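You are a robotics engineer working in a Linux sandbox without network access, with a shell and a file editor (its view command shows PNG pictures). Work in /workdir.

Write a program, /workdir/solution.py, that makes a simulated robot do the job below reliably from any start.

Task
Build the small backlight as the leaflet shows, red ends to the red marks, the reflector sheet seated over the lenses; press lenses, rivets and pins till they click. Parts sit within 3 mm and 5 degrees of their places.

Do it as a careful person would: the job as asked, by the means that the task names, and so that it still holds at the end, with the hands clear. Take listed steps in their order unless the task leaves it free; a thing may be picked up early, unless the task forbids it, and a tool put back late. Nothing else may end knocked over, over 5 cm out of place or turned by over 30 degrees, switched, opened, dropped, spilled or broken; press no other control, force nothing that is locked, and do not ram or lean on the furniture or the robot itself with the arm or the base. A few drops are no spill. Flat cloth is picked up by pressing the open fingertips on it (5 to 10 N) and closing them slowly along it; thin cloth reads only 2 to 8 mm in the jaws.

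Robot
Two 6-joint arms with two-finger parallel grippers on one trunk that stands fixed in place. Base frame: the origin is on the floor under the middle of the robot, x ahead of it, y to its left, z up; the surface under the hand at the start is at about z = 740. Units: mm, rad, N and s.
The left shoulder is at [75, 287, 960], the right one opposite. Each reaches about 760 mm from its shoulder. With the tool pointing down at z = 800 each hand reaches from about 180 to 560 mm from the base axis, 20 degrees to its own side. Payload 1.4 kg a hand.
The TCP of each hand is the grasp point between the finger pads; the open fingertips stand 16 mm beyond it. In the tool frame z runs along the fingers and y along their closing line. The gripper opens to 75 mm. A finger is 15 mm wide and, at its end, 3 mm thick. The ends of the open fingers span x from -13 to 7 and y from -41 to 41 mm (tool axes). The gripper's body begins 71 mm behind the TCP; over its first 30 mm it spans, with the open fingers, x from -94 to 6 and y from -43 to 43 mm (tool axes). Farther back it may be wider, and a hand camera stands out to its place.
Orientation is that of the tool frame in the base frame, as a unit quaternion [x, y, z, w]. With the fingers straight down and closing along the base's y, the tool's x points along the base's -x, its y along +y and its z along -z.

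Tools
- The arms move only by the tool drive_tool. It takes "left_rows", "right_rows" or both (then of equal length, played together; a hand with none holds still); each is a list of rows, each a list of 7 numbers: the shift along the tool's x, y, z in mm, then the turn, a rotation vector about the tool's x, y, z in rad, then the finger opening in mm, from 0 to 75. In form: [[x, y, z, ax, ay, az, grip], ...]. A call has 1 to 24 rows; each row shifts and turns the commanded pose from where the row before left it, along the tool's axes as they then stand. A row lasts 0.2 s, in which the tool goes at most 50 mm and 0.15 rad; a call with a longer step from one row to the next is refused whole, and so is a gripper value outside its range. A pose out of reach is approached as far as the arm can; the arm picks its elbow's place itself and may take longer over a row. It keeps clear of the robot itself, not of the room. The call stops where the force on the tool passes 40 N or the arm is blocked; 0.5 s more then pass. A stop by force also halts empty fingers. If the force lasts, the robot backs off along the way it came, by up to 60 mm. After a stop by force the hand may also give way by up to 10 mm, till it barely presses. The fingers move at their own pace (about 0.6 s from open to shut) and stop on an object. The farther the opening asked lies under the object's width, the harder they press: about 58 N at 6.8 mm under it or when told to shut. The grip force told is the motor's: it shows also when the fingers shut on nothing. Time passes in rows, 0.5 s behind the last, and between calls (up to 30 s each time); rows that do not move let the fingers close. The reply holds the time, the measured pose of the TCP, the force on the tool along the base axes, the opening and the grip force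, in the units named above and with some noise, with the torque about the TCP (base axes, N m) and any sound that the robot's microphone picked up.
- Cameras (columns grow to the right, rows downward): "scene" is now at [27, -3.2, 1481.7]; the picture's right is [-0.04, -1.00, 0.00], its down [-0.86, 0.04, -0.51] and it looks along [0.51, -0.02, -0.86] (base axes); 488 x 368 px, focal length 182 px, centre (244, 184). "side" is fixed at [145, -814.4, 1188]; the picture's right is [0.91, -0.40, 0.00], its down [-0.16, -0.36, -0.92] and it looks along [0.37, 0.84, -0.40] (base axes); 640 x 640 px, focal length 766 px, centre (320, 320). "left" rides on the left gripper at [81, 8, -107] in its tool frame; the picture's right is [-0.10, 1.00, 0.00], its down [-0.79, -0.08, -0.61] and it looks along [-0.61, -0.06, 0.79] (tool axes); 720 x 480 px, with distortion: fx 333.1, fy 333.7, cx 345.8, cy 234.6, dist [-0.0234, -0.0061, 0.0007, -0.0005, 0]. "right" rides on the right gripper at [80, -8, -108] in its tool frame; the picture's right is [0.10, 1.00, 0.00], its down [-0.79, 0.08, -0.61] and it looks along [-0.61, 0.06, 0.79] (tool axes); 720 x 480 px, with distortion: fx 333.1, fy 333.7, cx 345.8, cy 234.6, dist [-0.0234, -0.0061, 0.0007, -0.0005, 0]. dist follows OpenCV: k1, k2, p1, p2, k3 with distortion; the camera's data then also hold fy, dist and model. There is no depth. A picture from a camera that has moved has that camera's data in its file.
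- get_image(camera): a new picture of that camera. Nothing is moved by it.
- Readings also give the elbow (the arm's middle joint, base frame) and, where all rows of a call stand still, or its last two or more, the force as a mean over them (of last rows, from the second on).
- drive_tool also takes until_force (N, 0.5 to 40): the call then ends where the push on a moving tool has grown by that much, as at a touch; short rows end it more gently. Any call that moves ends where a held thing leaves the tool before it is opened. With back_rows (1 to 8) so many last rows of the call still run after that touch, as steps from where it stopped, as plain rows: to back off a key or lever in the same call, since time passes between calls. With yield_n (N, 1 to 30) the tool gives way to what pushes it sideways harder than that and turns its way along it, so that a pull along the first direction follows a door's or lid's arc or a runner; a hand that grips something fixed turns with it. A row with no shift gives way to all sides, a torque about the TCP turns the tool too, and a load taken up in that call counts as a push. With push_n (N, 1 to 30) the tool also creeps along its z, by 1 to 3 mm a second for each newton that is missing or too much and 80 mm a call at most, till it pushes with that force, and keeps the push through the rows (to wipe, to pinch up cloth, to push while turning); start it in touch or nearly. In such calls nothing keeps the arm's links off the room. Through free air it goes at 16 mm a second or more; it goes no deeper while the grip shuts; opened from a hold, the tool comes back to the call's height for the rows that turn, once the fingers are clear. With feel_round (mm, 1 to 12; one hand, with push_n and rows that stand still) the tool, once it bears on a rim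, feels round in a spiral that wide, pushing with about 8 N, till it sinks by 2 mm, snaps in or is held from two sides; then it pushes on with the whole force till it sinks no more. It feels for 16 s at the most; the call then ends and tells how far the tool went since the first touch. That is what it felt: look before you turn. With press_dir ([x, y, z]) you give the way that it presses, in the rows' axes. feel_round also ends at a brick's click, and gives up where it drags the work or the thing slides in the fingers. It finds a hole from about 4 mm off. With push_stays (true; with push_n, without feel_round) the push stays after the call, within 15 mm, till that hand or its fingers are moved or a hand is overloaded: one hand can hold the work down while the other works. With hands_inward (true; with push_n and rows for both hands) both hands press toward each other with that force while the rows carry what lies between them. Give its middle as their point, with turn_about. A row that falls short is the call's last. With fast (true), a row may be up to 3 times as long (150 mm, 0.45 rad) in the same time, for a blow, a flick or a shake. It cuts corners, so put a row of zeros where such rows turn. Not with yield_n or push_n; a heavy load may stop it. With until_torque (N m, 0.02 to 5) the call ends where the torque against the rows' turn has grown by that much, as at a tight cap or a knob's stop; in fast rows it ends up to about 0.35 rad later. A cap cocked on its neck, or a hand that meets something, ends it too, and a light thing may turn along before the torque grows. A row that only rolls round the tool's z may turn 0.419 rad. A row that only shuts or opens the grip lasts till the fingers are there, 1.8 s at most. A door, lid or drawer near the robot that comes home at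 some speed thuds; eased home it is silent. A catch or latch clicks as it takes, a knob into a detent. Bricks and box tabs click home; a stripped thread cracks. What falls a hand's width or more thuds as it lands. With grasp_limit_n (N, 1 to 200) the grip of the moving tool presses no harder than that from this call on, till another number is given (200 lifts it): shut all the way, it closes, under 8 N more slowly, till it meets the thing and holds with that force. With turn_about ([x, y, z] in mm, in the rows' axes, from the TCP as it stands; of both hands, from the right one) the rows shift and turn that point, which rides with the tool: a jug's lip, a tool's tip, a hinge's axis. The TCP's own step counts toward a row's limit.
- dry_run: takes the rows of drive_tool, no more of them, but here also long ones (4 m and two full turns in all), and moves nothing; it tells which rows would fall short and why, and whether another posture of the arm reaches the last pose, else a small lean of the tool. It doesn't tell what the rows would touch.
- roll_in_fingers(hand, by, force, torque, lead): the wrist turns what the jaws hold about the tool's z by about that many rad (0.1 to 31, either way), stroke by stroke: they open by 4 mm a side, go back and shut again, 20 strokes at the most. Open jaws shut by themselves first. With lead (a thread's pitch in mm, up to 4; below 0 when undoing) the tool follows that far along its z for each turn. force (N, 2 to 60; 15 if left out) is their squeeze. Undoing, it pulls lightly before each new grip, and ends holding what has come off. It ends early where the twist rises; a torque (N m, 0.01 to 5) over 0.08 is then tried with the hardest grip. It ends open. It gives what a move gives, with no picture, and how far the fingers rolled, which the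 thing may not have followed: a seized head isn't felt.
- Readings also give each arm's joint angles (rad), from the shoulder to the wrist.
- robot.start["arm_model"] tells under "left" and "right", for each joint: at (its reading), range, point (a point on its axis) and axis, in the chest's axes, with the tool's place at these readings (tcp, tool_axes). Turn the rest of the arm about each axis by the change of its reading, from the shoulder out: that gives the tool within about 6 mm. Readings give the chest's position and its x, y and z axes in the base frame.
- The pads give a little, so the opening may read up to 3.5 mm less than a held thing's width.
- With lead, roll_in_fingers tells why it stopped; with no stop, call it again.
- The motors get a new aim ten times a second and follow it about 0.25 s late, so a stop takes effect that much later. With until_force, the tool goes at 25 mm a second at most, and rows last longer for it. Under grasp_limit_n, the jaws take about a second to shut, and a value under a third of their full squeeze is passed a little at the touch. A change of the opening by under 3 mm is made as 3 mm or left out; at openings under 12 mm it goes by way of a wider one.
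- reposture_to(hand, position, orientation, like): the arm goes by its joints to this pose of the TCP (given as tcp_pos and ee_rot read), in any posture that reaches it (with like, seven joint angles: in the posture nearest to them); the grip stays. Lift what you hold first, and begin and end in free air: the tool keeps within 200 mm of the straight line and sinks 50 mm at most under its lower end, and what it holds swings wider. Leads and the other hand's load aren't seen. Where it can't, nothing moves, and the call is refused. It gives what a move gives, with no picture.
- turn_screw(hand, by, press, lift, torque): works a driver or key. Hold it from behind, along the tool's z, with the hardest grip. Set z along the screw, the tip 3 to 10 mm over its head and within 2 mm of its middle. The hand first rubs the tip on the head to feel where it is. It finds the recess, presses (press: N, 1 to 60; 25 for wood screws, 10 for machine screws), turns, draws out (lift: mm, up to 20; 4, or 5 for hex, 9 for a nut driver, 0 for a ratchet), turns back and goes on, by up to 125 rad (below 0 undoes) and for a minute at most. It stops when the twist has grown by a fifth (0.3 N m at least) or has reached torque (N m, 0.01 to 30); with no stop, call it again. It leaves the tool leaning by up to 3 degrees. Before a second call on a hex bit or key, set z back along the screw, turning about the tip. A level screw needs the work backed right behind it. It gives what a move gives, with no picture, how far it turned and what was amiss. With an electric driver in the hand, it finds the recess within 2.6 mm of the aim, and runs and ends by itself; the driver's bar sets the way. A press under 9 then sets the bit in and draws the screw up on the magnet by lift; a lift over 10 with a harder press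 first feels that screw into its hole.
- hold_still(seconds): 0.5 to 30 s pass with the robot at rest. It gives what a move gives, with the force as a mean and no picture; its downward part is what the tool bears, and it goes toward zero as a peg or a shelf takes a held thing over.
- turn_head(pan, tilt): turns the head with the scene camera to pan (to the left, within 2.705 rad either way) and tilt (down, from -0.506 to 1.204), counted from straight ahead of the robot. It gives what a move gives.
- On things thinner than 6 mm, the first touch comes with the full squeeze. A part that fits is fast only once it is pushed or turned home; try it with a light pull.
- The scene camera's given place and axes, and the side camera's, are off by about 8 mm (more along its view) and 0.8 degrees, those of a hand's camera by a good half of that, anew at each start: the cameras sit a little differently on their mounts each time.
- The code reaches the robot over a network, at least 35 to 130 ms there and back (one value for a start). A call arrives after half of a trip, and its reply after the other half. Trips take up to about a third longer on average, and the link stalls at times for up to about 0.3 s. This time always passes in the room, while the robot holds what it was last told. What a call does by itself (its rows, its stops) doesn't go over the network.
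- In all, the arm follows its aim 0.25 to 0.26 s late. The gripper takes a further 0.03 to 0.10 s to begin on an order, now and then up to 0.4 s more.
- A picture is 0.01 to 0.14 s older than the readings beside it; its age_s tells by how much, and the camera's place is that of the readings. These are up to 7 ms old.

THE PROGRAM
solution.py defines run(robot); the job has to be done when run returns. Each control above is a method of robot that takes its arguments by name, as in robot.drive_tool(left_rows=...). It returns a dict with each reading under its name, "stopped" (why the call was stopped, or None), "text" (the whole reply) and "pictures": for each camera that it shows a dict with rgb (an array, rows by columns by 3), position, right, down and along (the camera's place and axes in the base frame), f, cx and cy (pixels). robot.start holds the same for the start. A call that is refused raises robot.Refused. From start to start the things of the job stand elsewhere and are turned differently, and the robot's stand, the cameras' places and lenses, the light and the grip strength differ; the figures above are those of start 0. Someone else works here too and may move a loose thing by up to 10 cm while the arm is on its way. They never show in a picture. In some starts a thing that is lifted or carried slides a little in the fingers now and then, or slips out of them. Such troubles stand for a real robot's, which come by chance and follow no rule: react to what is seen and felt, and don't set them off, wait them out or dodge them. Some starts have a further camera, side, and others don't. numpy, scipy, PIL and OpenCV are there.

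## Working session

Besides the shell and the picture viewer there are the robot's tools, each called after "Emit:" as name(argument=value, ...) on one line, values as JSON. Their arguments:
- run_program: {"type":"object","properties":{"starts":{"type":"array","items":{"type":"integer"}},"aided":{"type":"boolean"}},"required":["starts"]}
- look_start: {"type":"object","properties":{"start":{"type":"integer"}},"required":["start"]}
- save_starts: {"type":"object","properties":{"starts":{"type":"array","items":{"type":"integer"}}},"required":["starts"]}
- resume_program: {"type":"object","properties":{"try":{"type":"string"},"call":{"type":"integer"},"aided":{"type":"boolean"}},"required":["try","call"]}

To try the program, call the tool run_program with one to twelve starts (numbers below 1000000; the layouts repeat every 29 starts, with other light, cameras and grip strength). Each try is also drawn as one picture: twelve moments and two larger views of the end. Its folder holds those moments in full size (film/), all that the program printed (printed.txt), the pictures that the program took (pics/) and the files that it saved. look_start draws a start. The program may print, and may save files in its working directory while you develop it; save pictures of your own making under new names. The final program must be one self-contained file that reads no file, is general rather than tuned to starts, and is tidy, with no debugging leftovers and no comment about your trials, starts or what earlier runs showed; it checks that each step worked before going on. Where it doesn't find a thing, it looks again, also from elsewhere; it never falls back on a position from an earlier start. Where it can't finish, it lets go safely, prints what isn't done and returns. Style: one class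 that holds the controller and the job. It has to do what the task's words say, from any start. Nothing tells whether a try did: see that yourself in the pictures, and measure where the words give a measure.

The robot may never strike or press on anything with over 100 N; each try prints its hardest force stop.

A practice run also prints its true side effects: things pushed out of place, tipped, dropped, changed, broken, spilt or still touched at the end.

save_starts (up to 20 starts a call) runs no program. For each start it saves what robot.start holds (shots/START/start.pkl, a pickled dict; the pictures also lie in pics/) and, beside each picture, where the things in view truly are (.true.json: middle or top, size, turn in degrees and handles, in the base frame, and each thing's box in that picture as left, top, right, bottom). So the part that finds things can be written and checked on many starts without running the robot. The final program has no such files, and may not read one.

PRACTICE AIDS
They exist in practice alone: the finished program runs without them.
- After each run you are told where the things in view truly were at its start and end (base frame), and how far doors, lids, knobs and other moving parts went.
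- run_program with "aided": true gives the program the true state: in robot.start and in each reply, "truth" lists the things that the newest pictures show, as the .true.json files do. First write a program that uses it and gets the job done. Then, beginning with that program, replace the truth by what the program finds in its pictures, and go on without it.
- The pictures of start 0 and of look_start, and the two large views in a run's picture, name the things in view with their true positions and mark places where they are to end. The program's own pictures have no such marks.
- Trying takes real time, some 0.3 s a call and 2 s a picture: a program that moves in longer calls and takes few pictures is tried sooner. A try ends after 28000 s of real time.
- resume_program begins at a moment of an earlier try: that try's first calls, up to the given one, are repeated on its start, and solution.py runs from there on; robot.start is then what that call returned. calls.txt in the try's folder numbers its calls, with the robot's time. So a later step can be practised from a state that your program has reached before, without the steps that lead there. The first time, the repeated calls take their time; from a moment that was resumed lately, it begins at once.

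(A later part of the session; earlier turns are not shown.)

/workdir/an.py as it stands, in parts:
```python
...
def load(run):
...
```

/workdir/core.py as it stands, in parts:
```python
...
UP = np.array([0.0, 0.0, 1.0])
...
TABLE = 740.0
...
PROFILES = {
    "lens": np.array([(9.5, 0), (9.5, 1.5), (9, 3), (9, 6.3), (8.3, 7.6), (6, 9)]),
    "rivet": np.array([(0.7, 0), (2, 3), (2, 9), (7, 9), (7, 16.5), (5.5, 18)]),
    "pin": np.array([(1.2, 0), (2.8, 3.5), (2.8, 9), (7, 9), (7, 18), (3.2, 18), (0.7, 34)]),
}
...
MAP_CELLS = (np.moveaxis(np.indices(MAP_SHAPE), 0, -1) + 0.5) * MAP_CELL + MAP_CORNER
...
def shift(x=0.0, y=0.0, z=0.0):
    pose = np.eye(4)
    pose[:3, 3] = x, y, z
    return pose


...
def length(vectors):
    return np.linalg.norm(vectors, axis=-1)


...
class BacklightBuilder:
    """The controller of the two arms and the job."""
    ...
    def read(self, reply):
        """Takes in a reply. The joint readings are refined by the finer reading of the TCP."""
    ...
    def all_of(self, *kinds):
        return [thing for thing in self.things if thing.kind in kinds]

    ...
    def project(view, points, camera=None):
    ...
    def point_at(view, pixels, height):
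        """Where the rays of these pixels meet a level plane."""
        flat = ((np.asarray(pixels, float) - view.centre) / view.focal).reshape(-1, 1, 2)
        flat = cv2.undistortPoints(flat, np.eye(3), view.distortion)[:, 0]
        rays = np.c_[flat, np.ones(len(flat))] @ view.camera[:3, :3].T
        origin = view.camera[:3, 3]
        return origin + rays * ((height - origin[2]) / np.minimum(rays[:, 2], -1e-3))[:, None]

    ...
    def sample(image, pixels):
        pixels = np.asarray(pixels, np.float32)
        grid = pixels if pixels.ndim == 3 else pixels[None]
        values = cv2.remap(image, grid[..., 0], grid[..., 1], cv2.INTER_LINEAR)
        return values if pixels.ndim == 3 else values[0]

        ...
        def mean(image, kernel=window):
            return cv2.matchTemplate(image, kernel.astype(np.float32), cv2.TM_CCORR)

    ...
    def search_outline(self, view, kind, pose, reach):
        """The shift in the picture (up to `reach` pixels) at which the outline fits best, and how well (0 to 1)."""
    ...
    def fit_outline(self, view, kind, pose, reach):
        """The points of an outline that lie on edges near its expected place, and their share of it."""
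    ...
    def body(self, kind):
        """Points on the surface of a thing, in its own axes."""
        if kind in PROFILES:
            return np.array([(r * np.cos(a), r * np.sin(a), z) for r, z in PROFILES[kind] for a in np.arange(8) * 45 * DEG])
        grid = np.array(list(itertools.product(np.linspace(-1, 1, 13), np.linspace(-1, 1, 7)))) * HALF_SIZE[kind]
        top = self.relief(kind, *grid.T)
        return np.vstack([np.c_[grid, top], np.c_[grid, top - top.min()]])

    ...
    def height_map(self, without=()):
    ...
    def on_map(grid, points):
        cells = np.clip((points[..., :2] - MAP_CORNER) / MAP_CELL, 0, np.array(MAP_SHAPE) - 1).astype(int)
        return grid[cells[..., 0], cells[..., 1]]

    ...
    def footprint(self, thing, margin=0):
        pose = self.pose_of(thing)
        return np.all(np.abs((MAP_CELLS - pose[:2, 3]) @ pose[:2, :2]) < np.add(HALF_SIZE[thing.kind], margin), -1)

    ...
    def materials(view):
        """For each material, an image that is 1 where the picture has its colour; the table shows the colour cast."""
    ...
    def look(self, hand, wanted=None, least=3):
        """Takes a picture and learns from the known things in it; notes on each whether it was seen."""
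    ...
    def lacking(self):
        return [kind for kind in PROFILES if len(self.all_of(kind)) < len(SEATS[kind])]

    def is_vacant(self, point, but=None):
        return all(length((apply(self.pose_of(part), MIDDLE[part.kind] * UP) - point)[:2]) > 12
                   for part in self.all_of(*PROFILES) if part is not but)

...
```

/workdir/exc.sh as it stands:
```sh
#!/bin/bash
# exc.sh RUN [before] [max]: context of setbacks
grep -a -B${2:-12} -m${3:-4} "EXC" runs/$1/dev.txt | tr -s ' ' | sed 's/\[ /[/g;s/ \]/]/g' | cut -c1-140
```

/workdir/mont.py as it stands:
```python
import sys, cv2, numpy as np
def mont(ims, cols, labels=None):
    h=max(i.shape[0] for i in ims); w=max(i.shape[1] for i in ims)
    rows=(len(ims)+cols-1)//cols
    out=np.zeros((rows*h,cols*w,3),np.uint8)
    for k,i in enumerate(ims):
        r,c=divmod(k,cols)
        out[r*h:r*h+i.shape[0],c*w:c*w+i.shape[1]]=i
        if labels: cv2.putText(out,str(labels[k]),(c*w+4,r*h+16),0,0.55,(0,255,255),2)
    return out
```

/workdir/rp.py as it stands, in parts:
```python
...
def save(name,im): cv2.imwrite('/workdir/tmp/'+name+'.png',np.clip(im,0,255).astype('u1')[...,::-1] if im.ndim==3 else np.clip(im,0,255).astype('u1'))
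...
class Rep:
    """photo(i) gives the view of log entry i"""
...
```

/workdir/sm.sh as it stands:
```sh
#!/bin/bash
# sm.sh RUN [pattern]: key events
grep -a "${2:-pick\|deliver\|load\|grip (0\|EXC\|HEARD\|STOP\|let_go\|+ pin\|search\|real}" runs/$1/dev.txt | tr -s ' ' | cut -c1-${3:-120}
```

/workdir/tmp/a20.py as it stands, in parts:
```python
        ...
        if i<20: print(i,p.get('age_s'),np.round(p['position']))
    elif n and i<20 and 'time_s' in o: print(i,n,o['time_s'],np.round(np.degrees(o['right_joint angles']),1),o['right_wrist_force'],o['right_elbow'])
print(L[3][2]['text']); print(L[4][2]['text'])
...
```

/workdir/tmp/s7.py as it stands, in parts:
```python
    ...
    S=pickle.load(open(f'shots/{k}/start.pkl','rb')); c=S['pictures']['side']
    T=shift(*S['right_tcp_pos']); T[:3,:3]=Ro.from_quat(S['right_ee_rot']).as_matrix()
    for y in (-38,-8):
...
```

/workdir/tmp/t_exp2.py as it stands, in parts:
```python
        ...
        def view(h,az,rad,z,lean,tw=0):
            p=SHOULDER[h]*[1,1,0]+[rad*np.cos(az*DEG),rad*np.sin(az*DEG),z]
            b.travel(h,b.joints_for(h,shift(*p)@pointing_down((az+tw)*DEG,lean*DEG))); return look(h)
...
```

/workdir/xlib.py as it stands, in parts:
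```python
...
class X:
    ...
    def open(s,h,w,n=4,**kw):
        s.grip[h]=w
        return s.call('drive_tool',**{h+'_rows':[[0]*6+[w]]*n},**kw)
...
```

```bash
cd /workdir && ./sm.sh 034_start173 "pick\|EXC\|DROP\|HEARD\|STOP" 120 | head -30; ./exc.sh 034_start173 7 2; python3 sh.py 034_start173 $(grep -a look runs/034_start173/dev.txt | tail -4 | head -3 | awk '{print substr($1,2)}') 155 -r
```

```text
[1 605s] pick right pin#22[ 525. -274.3 740. ]y-1t0 cost10.8 lean16 -> [287. 117. 740.]
[17 632s] DROP pin [285.6 114.15 752. ]
[23 648s] pick right pin#24[ 635.4 -235.2 740. ]y-2t0 cost11.1 lean32 -> [329. 183. 740.]
[36 674s] DROP pin [326.36 178.81 752. ]
[42 691s] pick right pin#28[744.9 -7.4 740. ]y1t0 cost40.3 lean64 -> [329. 183. 740.]
[62 720s] EXC RuntimeError('the pin has turned in the fingers')
[64 724s] pick left pin#29[653.2 69.4 740. ]y4t0 cost2.9 lean40 -> (125.0, 0.0, 3.5)
[75 746s] STOPPED stopped in row 1 (left hand): the force on the tool passed its limit at 40 N (the readings are from af
[76 746s] EXC RuntimeError('stopped in row 1 (left hand): the force on the tool passed its limit at 40 N (the readings a
[78 748s] pick right rivet#23[ 572.6 -254. 747. ]y145t90 cost30.5 lean42 -> [329. -11. 752.]
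[80 762s] HEARD thud, thud
[94 783s] DROP rivet [323.3 -3.99 752. ]
[98 792s] pick left rivet#25[ 356.9 -293. 740. ]y0t0 cost4.6 lean44 -> (-70.0, 59.0, 3.5)
[100 804s] HEARD thud
[111 820s] DROP rivet [531.46 295.33 752. ]
[115 828s] pick left rivet#26[322.3 146.9 740. ]y0t0 cost0.1 lean8 -> (70.0, -59.0, 3.5)
[125 842s] DROP rivet [417.2 159.6 752. ]
[129 849s] pick left rivet#27[325. 77.7 740. ]y-2t0 cost0.3 lean16 -> (70.0, 59.0, 3.5)
[139 864s] DROP rivet [534.99 160.47 752. ]
[56 714s] mv [751.5 -7.1 756.2] miss [0.5 1.6 1.6] F [1.56 1. 1.2] w 33.3
[57 715s] mv [751.5 -7.1 756.2] miss [0.5 1.6 1.6] F [2.45 0.95 1.03] w 33.3
[58 716s] mv [751.5 -7.1 756.2] miss [0.5 0.4 1.4] F [-0.17 -0.01 1.18] w 33.3
[59 718s] mv [748. -5.1 752.2] miss [-0.3 -0.8 1.9] F [6.78 2.96 -1.38] w 22.2
[60 718s] grip (0, 50) 12.2 [747.2 -6.1 754.1]
[61 720s] mv [747.2 -6.1 794.1] miss [-3.3 -2.2 -7.1] F [1.61 0.86 -0.61] w 12.2
[62 720s] look right 
[62 720s] EXC RuntimeError('the pin has turned in the fingers')
--
[70 738s] look left ('pin', True) pin#29:70/0.43/d1.3
[71 740s] mv [656.1 67. 754.6] miss [-0. -0.3 -1.5] F [-2.89 0.83 0.42] w 25.9
[72 741s] mv [656.1 67. 754.6] miss [1.5 -0. -0.5] F [1.15 -0.18 -0.18] w 25.9
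[73 742s] mv [656.1 67. 754.6] miss [-0. 0. -1.2] F [-0.31 0.13 -0.49] w 25.9
[74 744s] mv [656.1 67. 754.6] miss [0.3 0.1 -1.4] F [0.55 -0.32 -0.67] w 25.9
[75 745s] mv [656.1 67. 754.6] miss [1. -0. -0.2] F [-0.83 0.11 -0.2] w 25.9
[75 746s] STOPPED stopped in row 1 (left hand): the force on the tool passed its limit at 40 N (the readings are from after the stop); the c
[76 746s] EXC RuntimeError('stopped in row 1 (left hand): the force on the tool passed its limit at 40 N (the readings are from after the stTraceback (most recent call last):
  File "/workdir/sh.py", line 6, in <module>
    R=Rep(a[0]); ims=[]
  File "/workdir/rp.py", line 14, in __init__
    s.L=load_log(glob.glob(f'/workdir/runs/{run}')[0].split('/')[-1]); s.start=s.L[0][2]; s.b=BacklightBuilder(s)
                                                                                              ~~~~~~~~~~~~~~~~^^^
  File "/workdir/core.py", line 258, in __init__
    arm.mount = inverse(arm.command) @ optics_of(robot.start["pictures"][hand]).camera
                                                 ~~~~~~~~~~~~~~~~~~~~~~~^^^^^^
KeyError: 'right'
```

View /workdir/tmp/m.png

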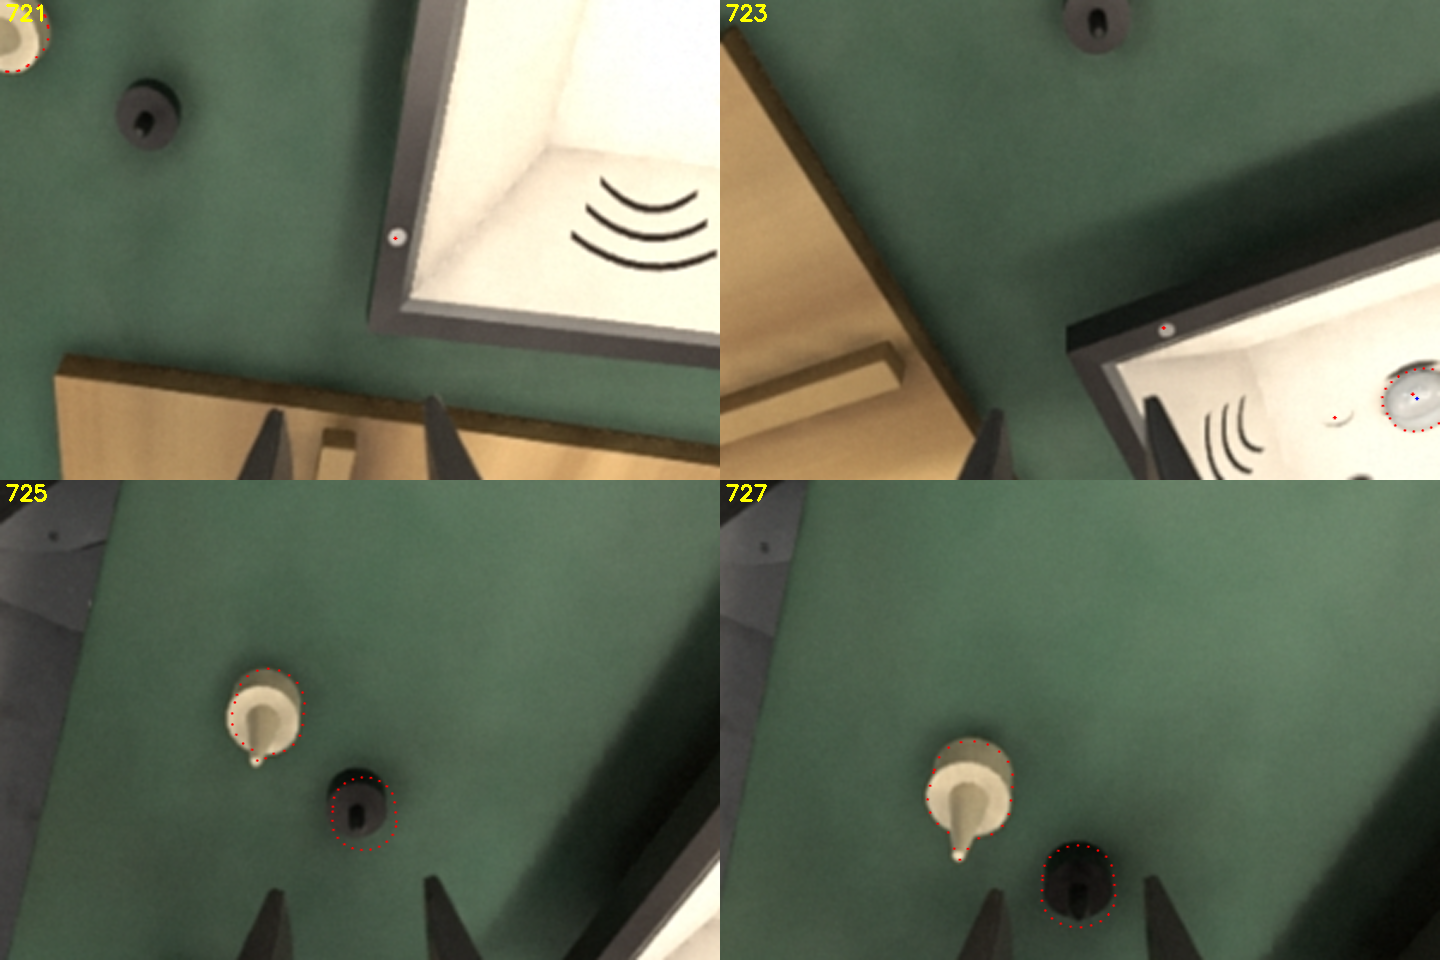

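```bash
cd /workdir && python3 - <<'EOF'
s=open('rp.py').read()
s=s.replace("s.start=s.L[0][2]; s.b=BacklightBuilder(s)","s.start=s.L[0][2]\n        if len(s.start.get('pictures',{}))<3: s.start=pickle.load(open('/workdir/shots/0/start.pkl','rb'))\n        s.b=BacklightBuilder(s)")
open('rp.py','w').write(s)
from rp import *
R=Rep('034_start173')
for i in (75,76,77):
    n,k,o,_=R.L[i]; print(i,n,{a:np.round(v,1).tolist() for a,v in k.items()},o['time_s'],o['left_wrist_force'],o['left_width'],o['left_grip_force'],np.degrees(o['left_joint angles']).round(1),o['right_wrist_force'],o['right_tcp_pos'])
print(R.L[76][2]['text'][:300])
R=Rep('032_start169')
for i in (516,518,526):
    n,k,o,_=R.L[i]; print(i,n,{a:np.round(v,1).tolist()[:1] for a,v in k.items()},o['time_s'],o['right_wrist_force'],o['right_tcp_pos'],np.degrees(o['right_joint angles']).round(1))
EOF
grep -ah "STOPPED.*force" runs/0[123]*/dev.txt | wc -l; grep -a -B1 "STOPPED.*force" runs/0[123]*/dev.txt | grep -av "^--" | tr -s ' ' | cut -c6-110 | head -40; python3 sh.py 034_start173 70 $(grep -a look runs/034_start173/dev.txt | tail -4 | head -3 | awk '{print substr($1,2)}') -r
```

```text
75 drive_tool {'left_rows': [[-0.6, 0.1, -0.4, -0.0, 0.0, -0.0, 26.0], [-0.0, 0.0, 0.0, 0.0, 0.0, -0.0, 26.0], [-0.0, 0.0, 0.0, 0.0, 0.0, -0.0, 26.0]]} 744.6 [1.5, -0.4, 0.5] 25.9 0.1 [ 18.7  72.9   0.   43.5  25.5  73.9 -23.7] [0.1, -0.7, 0.0] [160.8, -516.7, 993.2]
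76 drive_tool {'left_rows': [[-0.0, 0.0, 0.0, -0.0, -0.0, -0.0, 0.0]], 'grasp_limit_n': 50} 745.6 [4.7, -1.1, 0.8] 12.2 54.3 [ 18.7  72.4   0.   43.9  24.9  73.6 -23.6] [0.7, -0.9, 0.2] [160.6, -516.8, 993.1]
77 drive_tool {'left_rows': [[-7.7, 0.6, -8.8, -0.0, 0.0, -0.0, 0.0], [-7.7, 0.6, -8.8, -0.0, 0.0, -0.0, 0.0], [-7.7, 0.6, -8.8, -0.0, 0.0, -0.0, 0.0], [0.0, 0.0, -0.0, -0.0, -0.0, 0.0, 0.0], [0.0, 0.0, -0.0, -0.0, -0.0, 0.0, 0.0]]} 747.1 [-0.1, 0.5, -1.4] 12.2 54.5 [ 18.7  69.9   0.   41.4  30.3  73.6 -23.6] [-0.3, -1.4, 1.4] [160.5, -516.7, 993.1]
time_s: 745.6
left_tcp_pos: [652.6, 68.0, 774.0]
left_ee_rot: [0.381, 0.853, -0.12, 0.334]
left_wrist_force: [4.7, -1.1, 0.8]
left_mean force: [-0.95, 0.11, 1.62]
left_wrist_torque: [0.05, 0.04, -0.03]
left_width: 12.2
left_grip_force: 54.3
left_joint angles: [0.326, 1.264, 0.0, 0.766, 0.435, 1.285,
516 drive_tool {'right_rows': [[9.7, -0.4, 7.7, 0.0, 0.0, 0.0, 26.0]]} 808.6 [0.0, -0.6, 2.4] [320.8, -257.4, 760.3] [ -9.9  21.9   0.  166.2 -46.1  49.9 -37.2]
518 drive_tool {'right_rows': [[2.8, -0.4, 4.5, -0.0, 0.0, -0.0, 26.0]]} 810.1 [-0.8, -1.5, 0.2] [321.8, -255.7, 755.7] [ -9.4  24.1   0.  166.1 -48.4  50.1 -36.7]
526 drive_tool {'right_rows': [[1.9, -1.1, 2.4, -0.0, -0.0, -0.0, 26.0]]} 828.8 [-4.6, -1.3, 7.6] [322.3, -255.9, 755.5] [ -9.2  23.9   0.  165.8 -47.7  50.5 -36.6]
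8
013_start0/dev.txt-[602 870s] load w 12.3 [-0.12 0.02 0.16 -0.01 -1.87 0.06] rivet#22:42/0.39/d0.7
013_start0/dev.txt:[602 871s] STOPPED stopped in row 4 (right hand): the force on the tool passed its lim
013_start0/dev.txt-[636 924s] pick right rivet#29[ 755.5 -174. 740. ]y-3t0 cost12.3 lean56 -> (70.0, -59.
013_start0/dev.txt:[636 929s] STOPPED stopped in row 13 (right hand): the force on the tool passed its li
027_start131/dev.txt-[632 1019s] look right 
027_start131/dev.txt:[632 1021s] STOPPED stopped in row 4 (right hand): the force on the tool passed its 
027_start131/dev.txt-[633 1021s] withdraw
027_start131/dev.txt:[633 1022s] STOPPED stopped in row 5 (right hand): the force on the tool passed its 
027_start131/dev.txt-[647 1058s] look right 
027_start131/dev.txt:[647 1061s] STOPPED stopped in row 8 (right hand): the force on the tool passed its 
027_start131/dev.txt-[662 1099s] look right 
027_start131/dev.txt:[662 1102s] STOPPED stopped in row 7 (right hand): the force on the tool passed its 
032_start169/dev.txt-[517 809s] look right ('rivet', True) pin#27:64/0.25/d1.3 pin#29:77/0.34/d0.8 rivet#
032_start169/dev.txt:[517 810s] STOPPED stopped in row 3 (right hand): the force on the tool passed its l
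034_start173/dev.txt-[75 745s] mv [656.1 67. 754.6] miss [ 1. -0. -0.2] F [-0.83 0.11 -0.2 ] w 25.9
034_start173/dev.txt:[75 746s] STOPPED stopped in row 1 (left hand): the force on the tool passed its lim
```

View /workdir/tmp/m.png

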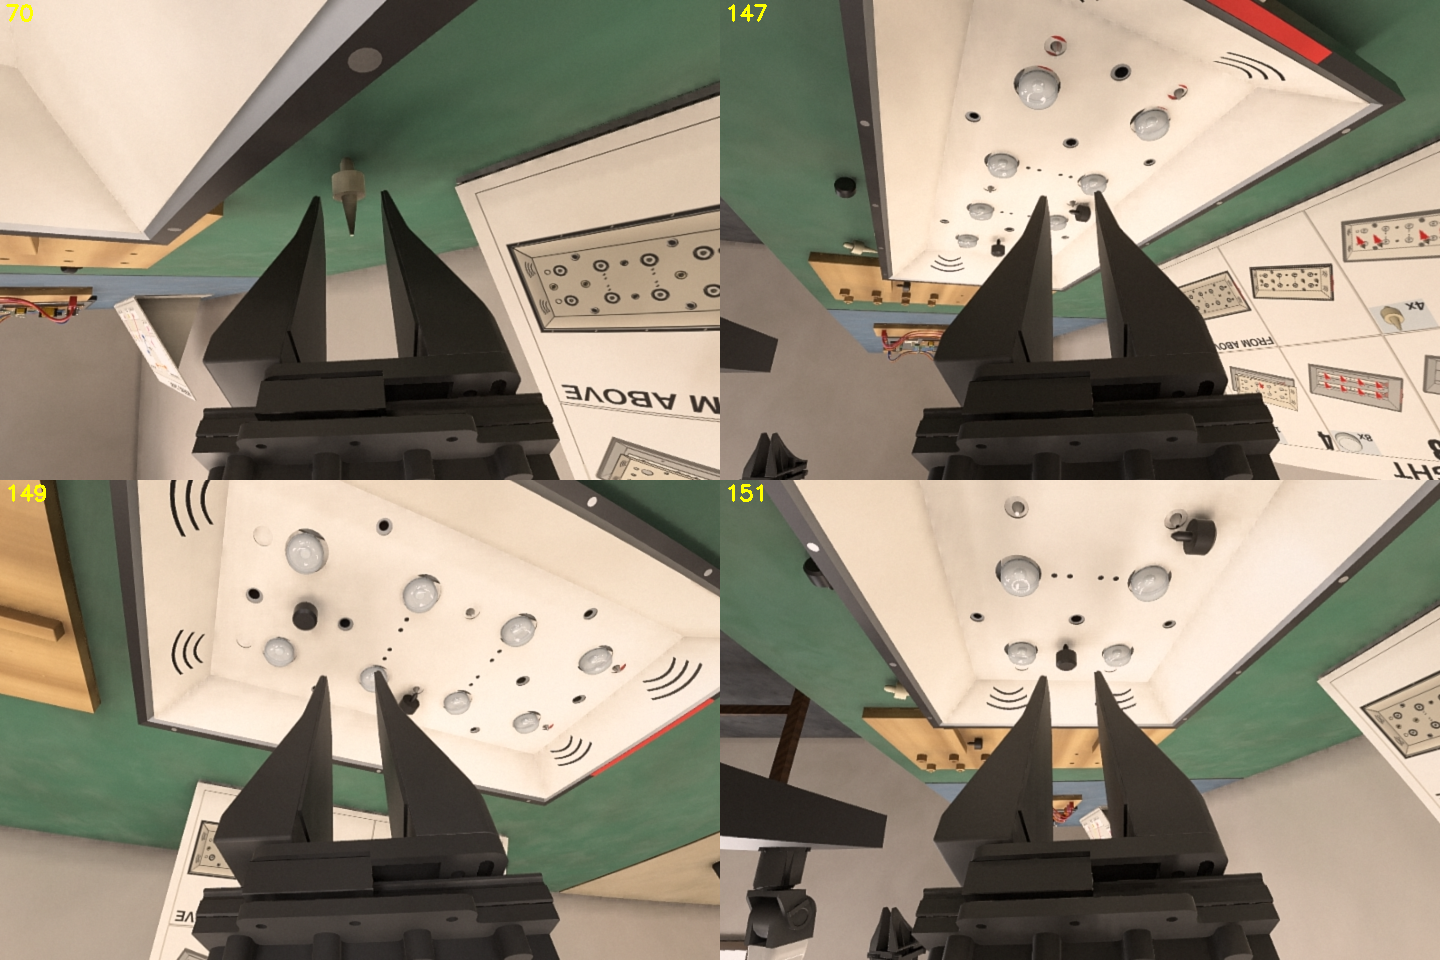

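```bash
cd /workdir && cat > tmp/mkbench.py <<'EOF'
from rp import *
import re
B=[]
for run in ('033_start160','033_start177','033_start198','032_start162','034_start173','032_start169'):
    R=Rep(run); T=open(f'/workdir/runs/{run}/dev.txt',errors='ignore').read().split('\n'); on=run.startswith('034')
    for k,l in enumerate(T):
        on|='EXC' in l
        if on and (' examine ' in l or (run.startswith('034') and 'DROP' in l)):
            p=np.array(re.findall(r'\[([^\]]*)\]',l)[1].split(),float)
            ids=[int(x[1:].split()[0]) for x in T[k+1:k+3] if ' look ' in x]
            if len(ids)<2: continue
            tr={tuple(t['centre']):(t['name'].split()[-1],t['tilt']) for i in ids for t in R.L[i][2].get('truth',[]) if t['name'].split()[-1] in PROFILES}
            B.append(Record(run=run,p=p,ids=ids,truth=tr,ent=[(R.L[i],R.rd(i)) for i in ids]))
    print(run,len(B))
pickle.dump(B,open('/workdir/tmp/bench.pkl','wb'))
EOF
PYTHONPATH=$PYTHONPATH:.:.. python3 tmp/mkbench.py; ls -la tmp/bench.pkl; cat > tmp/bn.py <<'EOF'
from rp import *
BENCH=pickle.load(open('/workdir/tmp/bench.pkl','rb'))
R=Rep.__new__(Rep); R.start=pickle.load(open('/workdir/shots/0/start.pkl','rb')); b=R.b=BacklightBuilder(R)
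def views_of(e):
    vs=[]
    for ent,rd in e.ent:
        b.__dict__.update(pickle.loads(zlib.decompress(ent[3]))); b.read(rd); R.L=[ent]; R.i=0; vs.append(b.look(ent[1]['camera']))
    return vs
def unknown(e,within=75):
    return {c:k for c,k in e.truth.items() if b.is_vacant(np.array(c)) and length((c-e.p)[:2])<within}
EOF
cat > tmp/a28.py <<'EOF'
from bn import *
out=[]
for n,e in enumerate(BENCH):
    vs=views_of(e); e.views=vs; e.state=zlib.compress(pickle.dumps({a:v for a,v in b.__dict__.items() if a not in('robot','reading')}),1); e.unk=unknown(e); del e.ent
    for v in vs: v.rgb=v.rgb.astype('u1'); v.edges=None; v.free=v.free.astype('u1')
    if e.unk: print(n,e.run[-3:],e.ids[0],*[(k[0][0],k[1],*map(int,c)) for c,k in e.unk.items()],end='; ')
pickle.dump(BENCH,open('/workdir/tmp/bench2.pkl','wb'))
EOF
cd tmp; PYTHONPATH=$PYTHONPATH:.:.. python3 a28.py
```

```text
033_start160 67
033_start177 113
033_start198 122
032_start162 128
034_start173 134
032_start169 135
-rw-r--r-- 1 agent agent 170761444 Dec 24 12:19 tmp/bench.pkl
2 160 137 ('l', 0, 365, -155, 766); 9 160 273 ('l', 0, 483, 60, 755); 11 160 286 ('l', 0, 365, -155, 766); 15 160 310 ('l', 0, 365, -155, 766); 30 160 414 ('l', 0, 365, -155, 766); 34 160 440 ('l', 0, 365, -155, 766); 40 160 517 ('l', 0, 365, -155, 766); 41 160 521 ('l', 0, 474, -5, 755); 46 160 549 ('l', 0, 365, -155, 766); 53 160 621 ('l', 0, 365, -155, 766); 57 160 645 ('l', 0, 365, -155, 766); 66 160 857 ('l', 0, 365, -155, 766); 67 177 176 ('l', 0, 525, 28, 755); 69 177 188 ('l', 0, 525, 28, 755); 72 177 202 ('l', 0, 525, 28, 755); 75 177 220 ('l', 0, 525, 28, 755); 76 177 224 ('l', 0, 525, 28, 755); 78 177 268 ('l', 0, 525, 28, 755); 92 177 366 ('l', 0, 525, 28, 755); 93 177 370 ('l', 0, 525, 28, 755); 94 177 374 ('l', 0, 525, 28,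 755); 97 177 619 ('l', 161, 551, -11, 755) ('l', 156, 500, 2, 756) ('l', 180, 530, 3, 755); 98 177 623 ('l', 161, 551, -11, 755) ('l', 180, 530, 3, 755); 100 177 633 ('l', 161, 551, -11, 755) ('l', 180, 530, 3, 755); 103 177 673 ('l', 161, 551, -11, 755) ('l', 180, 530, 3, 755); 111 177 723 ('l', 161, 551, -11, 755) ('l', 180, 530, 3, 755); 112 177 727 ('l', 161, 551, -11, 755) ('l', 180, 530, 3, 755); 113 198 286 ('l', 0, 420, 337, 755); 116 198 500 ('r', 76, 362, 162, 757); 117 198 721 ('r', 180, 262, 73, 749); 118 198 739 ('r', 180, 262, 73, 749); 119 198 758 ('r', 180, 264, 73, 749); 120 198 776 ('r', 180, 263, 72, 749); 121 198 794 ('r', 180, 264, 72, 749); 131 173 113 ('r', 90, 517, 227, 759); 133 173 141 ('r', 90, 517, 227, 759) ('r', 0, 474, 134, 761); 
```

```bash
cd /workdir/tmp && cat > bn2.py <<'EOF'
from rp import *
BENCH=pickle.load(open('/workdir/tmp/bench2.pkl','rb'))
b=BacklightBuilder.__new__(BacklightBuilder)
def load(e):
    b.__dict__.update(pickle.loads(zlib.decompress(e.state))); vs=copy.deepcopy(e.views)
    for v in vs: v.rgb=v.rgb.astype('f4'); v.free=v.free.astype('f4')
    return vs
def crop(v,p,s=30,z=120):
    return cv2.resize(cv2.getRectSubPix(v.rgb.astype('u1'),(2*s,2*s),tuple(map(float,b.project(v,p)))),(z,z),interpolation=cv2.INTER_CUBIC)
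def sheet(ims,n=12):
    while len(ims)%n: ims.append(ims[0]*0)
    save('m',np.vstack([np.hstack(ims[k:k+n]) for k in range(0,len(ims),n)]))
EOF
cat > a29.py <<'EOF'
from bn2 import *
ims=[]
for n,e in enumerate(BENCH):
    if not e.unk or n in (15,30,40,46,53,57,100,103,112,119,120,121): continue
    vs=load(e)
    for c,(k,t) in e.unk.items():
        if k!='lens': continue
        P=shift(c[0],c[1],c[2]-4.3)
        for v in vs:
            a,m=b.search_outline(v,k,P,12); f=b.fit_outline(v,k,P,12); im=crop(v,np.array(c)); cv2.putText(im,f'{n} {m:.2f} {f.share:.2f}',(1,12),0,.42,(255,255,0)); ims.append(im)
sheet(ims)
EOF
PYTHONPATH=$PYTHONPATH:.:.. python3 a29.py
```

```text
(no output)
```

View /workdir/tmp/m.png

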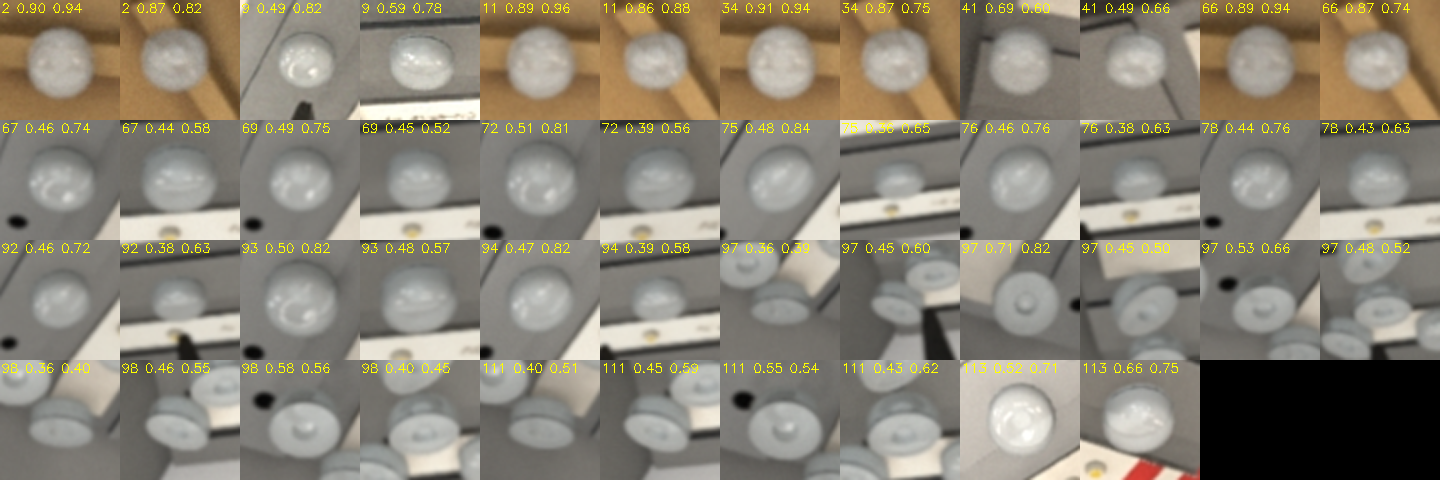

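```bash
cd /workdir/tmp && cat > a30.py <<'EOF'
from bn2 import *
def tensor(view,sc,ch=3):
    shade = cv2.GaussianBlur(np.log(view.rgb + 25), (0, 0), 0.9)
    shade = np.dstack([shade, ch * (shade[..., 1] - shade[..., 0])])
    across, down = (cv2.Sobel(shade, -1, *order, scale=1 / 8) for order in ((1, 0), (0, 1)))
    t = np.dstack([(across * across - down * down).sum(2), 2 * (across * down).sum(2)])
    size = length(t) + 1e-9
    view.edges = t * (view.free * np.tanh(np.sqrt(size) / sc) / size)[..., None]
sc=float(sys.argv[1]); C=[]
for n,e in enumerate(BENCH):
    if not e.unk and n%2: continue
    vs=load(e)
    if 'lens' not in b.lacking(): continue
    for v in vs: tensor(v,sc)
    G=b.height_map(without=b.all_of(*PROFILES)); on=np.any([b.footprint(t) for t in b.all_of('pan','board','sheet')],0)&(length(MAP_CELLS-e.p[:2])<80)
    G=np.minimum(G,TABLE+12); v=vs[0]; M=b.materials(v); got=[]
    for xy in MAP_CELLS[::12,::12][on[::12,::12]]:
        foot=np.r_[xy,b.on_map(G,xy)]; s=v.focal[0]/length(foot-v.camera[:3,3])
        a,m=b.search_outline(v,'lens',shift(*foot),14*s)
        if m<.3: continue
        px=b.project(v,foot+4.5*UP)+a; best=None
        for z in (0,11,22):
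            f=b.point_at(v,px,TABLE+z+4.5)[0]-4.5*UP
            F=[b.fit_outline(w,'lens',shift(*f),3*s) for w in vs]
            if best is None or F[0].merit+F[1].merit>best[0]: best=(F[0].merit+F[1].merit,f,F)
        _,f,F=best
        if not b.is_vacant(f) or any(length(f-g)<5 for g in got): continue
        got.append(f); pts=b.project(v,f+b.body('lens')*[.6,.6,1])
        tp=[t for c,(k,t) in e.truth.items() if k=='lens' and length((c-f)[:2])<7]
        C.append(Record(n=n,f=f,tp=tp,m=[x.merit for x in F],s=[x.share for x in F],pl=b.sample(M['white']+M['grey']-M['black'],pts).mean(),ims=[crop(w,f+4.5*UP) for w in vs]))
pickle.dump(C,open(f'c{sc}.pkl','wb'))
for name,fn in (('m',lambda c:np.mean(c.m)),('ms',lambda c:np.mean(np.multiply(c.m,c.s)))):
    print(sc,name,'TP',np.sort([fn(c) for c in C if c.tp==[0]])[:9],'FP',np.sort([fn(c) for c in C if not c.tp and c.pl>.9])[::-1][:9])
EOF
export PYTHONPATH=$PYTHONPATH:.:..; (python3 a30.py 0.12; python3 a30.py 0.02) & (python3 a30.py 0.06; python3 a30.py 0.035); wait
```

```text
0.12 m TP [0.42 0.42 0.42 0.43 0.45 0.45 0.46 0.46 0.49] FP [0.45 0.45 0.45 0.44 0.43 0.43 0.43 0.43 0.42]
0.12 ms TP [0.28 0.3  0.3  0.3  0.31 0.31 0.31 0.33 0.34] FP [0.26 0.22 0.21 0.21 0.21 0.2  0.2  0.18 0.18]
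0.06 m TP [0.62 0.62 0.63 0.63 0.63 0.64 0.64 0.65 0.67] FP [0.5  0.5  0.5  0.49 0.49 0.48 0.48 0.48 0.47]
0.06 ms TP [0.39 0.41 0.42 0.42 0.43 0.44 0.45 0.46 0.47] FP [0.28 0.28 0.26 0.22 0.22 0.22 0.21 0.2  0.2 ]
0.02 m TP [0.78 0.78 0.79 0.79 0.79 0.8  0.8  0.81 0.81] FP [0.55 0.55 0.53 0.53 0.52 0.52 0.51 0.51 0.51]
0.02 ms TP [0.32 0.4  0.5  0.51 0.53 0.53 0.55 0.55 0.55] FP [0.31 0.31 0.3  0.28 0.25 0.23 0.22 0.21 0.2 ]
0.035 m TP [0.72 0.73 0.74 0.74 0.74 0.74 0.74 0.75 0.76] FP [0.53 0.53 0.51 0.51 0.5  0.5  0.49 0.49 0.49]
0.035 ms TP [0.43 0.46 0.49 0.49 0.49 0.5  0.51 0.52 0.55] FP [0.3  0.3  0.3  0.23 0.23 0.22 0.21 0.21 0.2 ]
```

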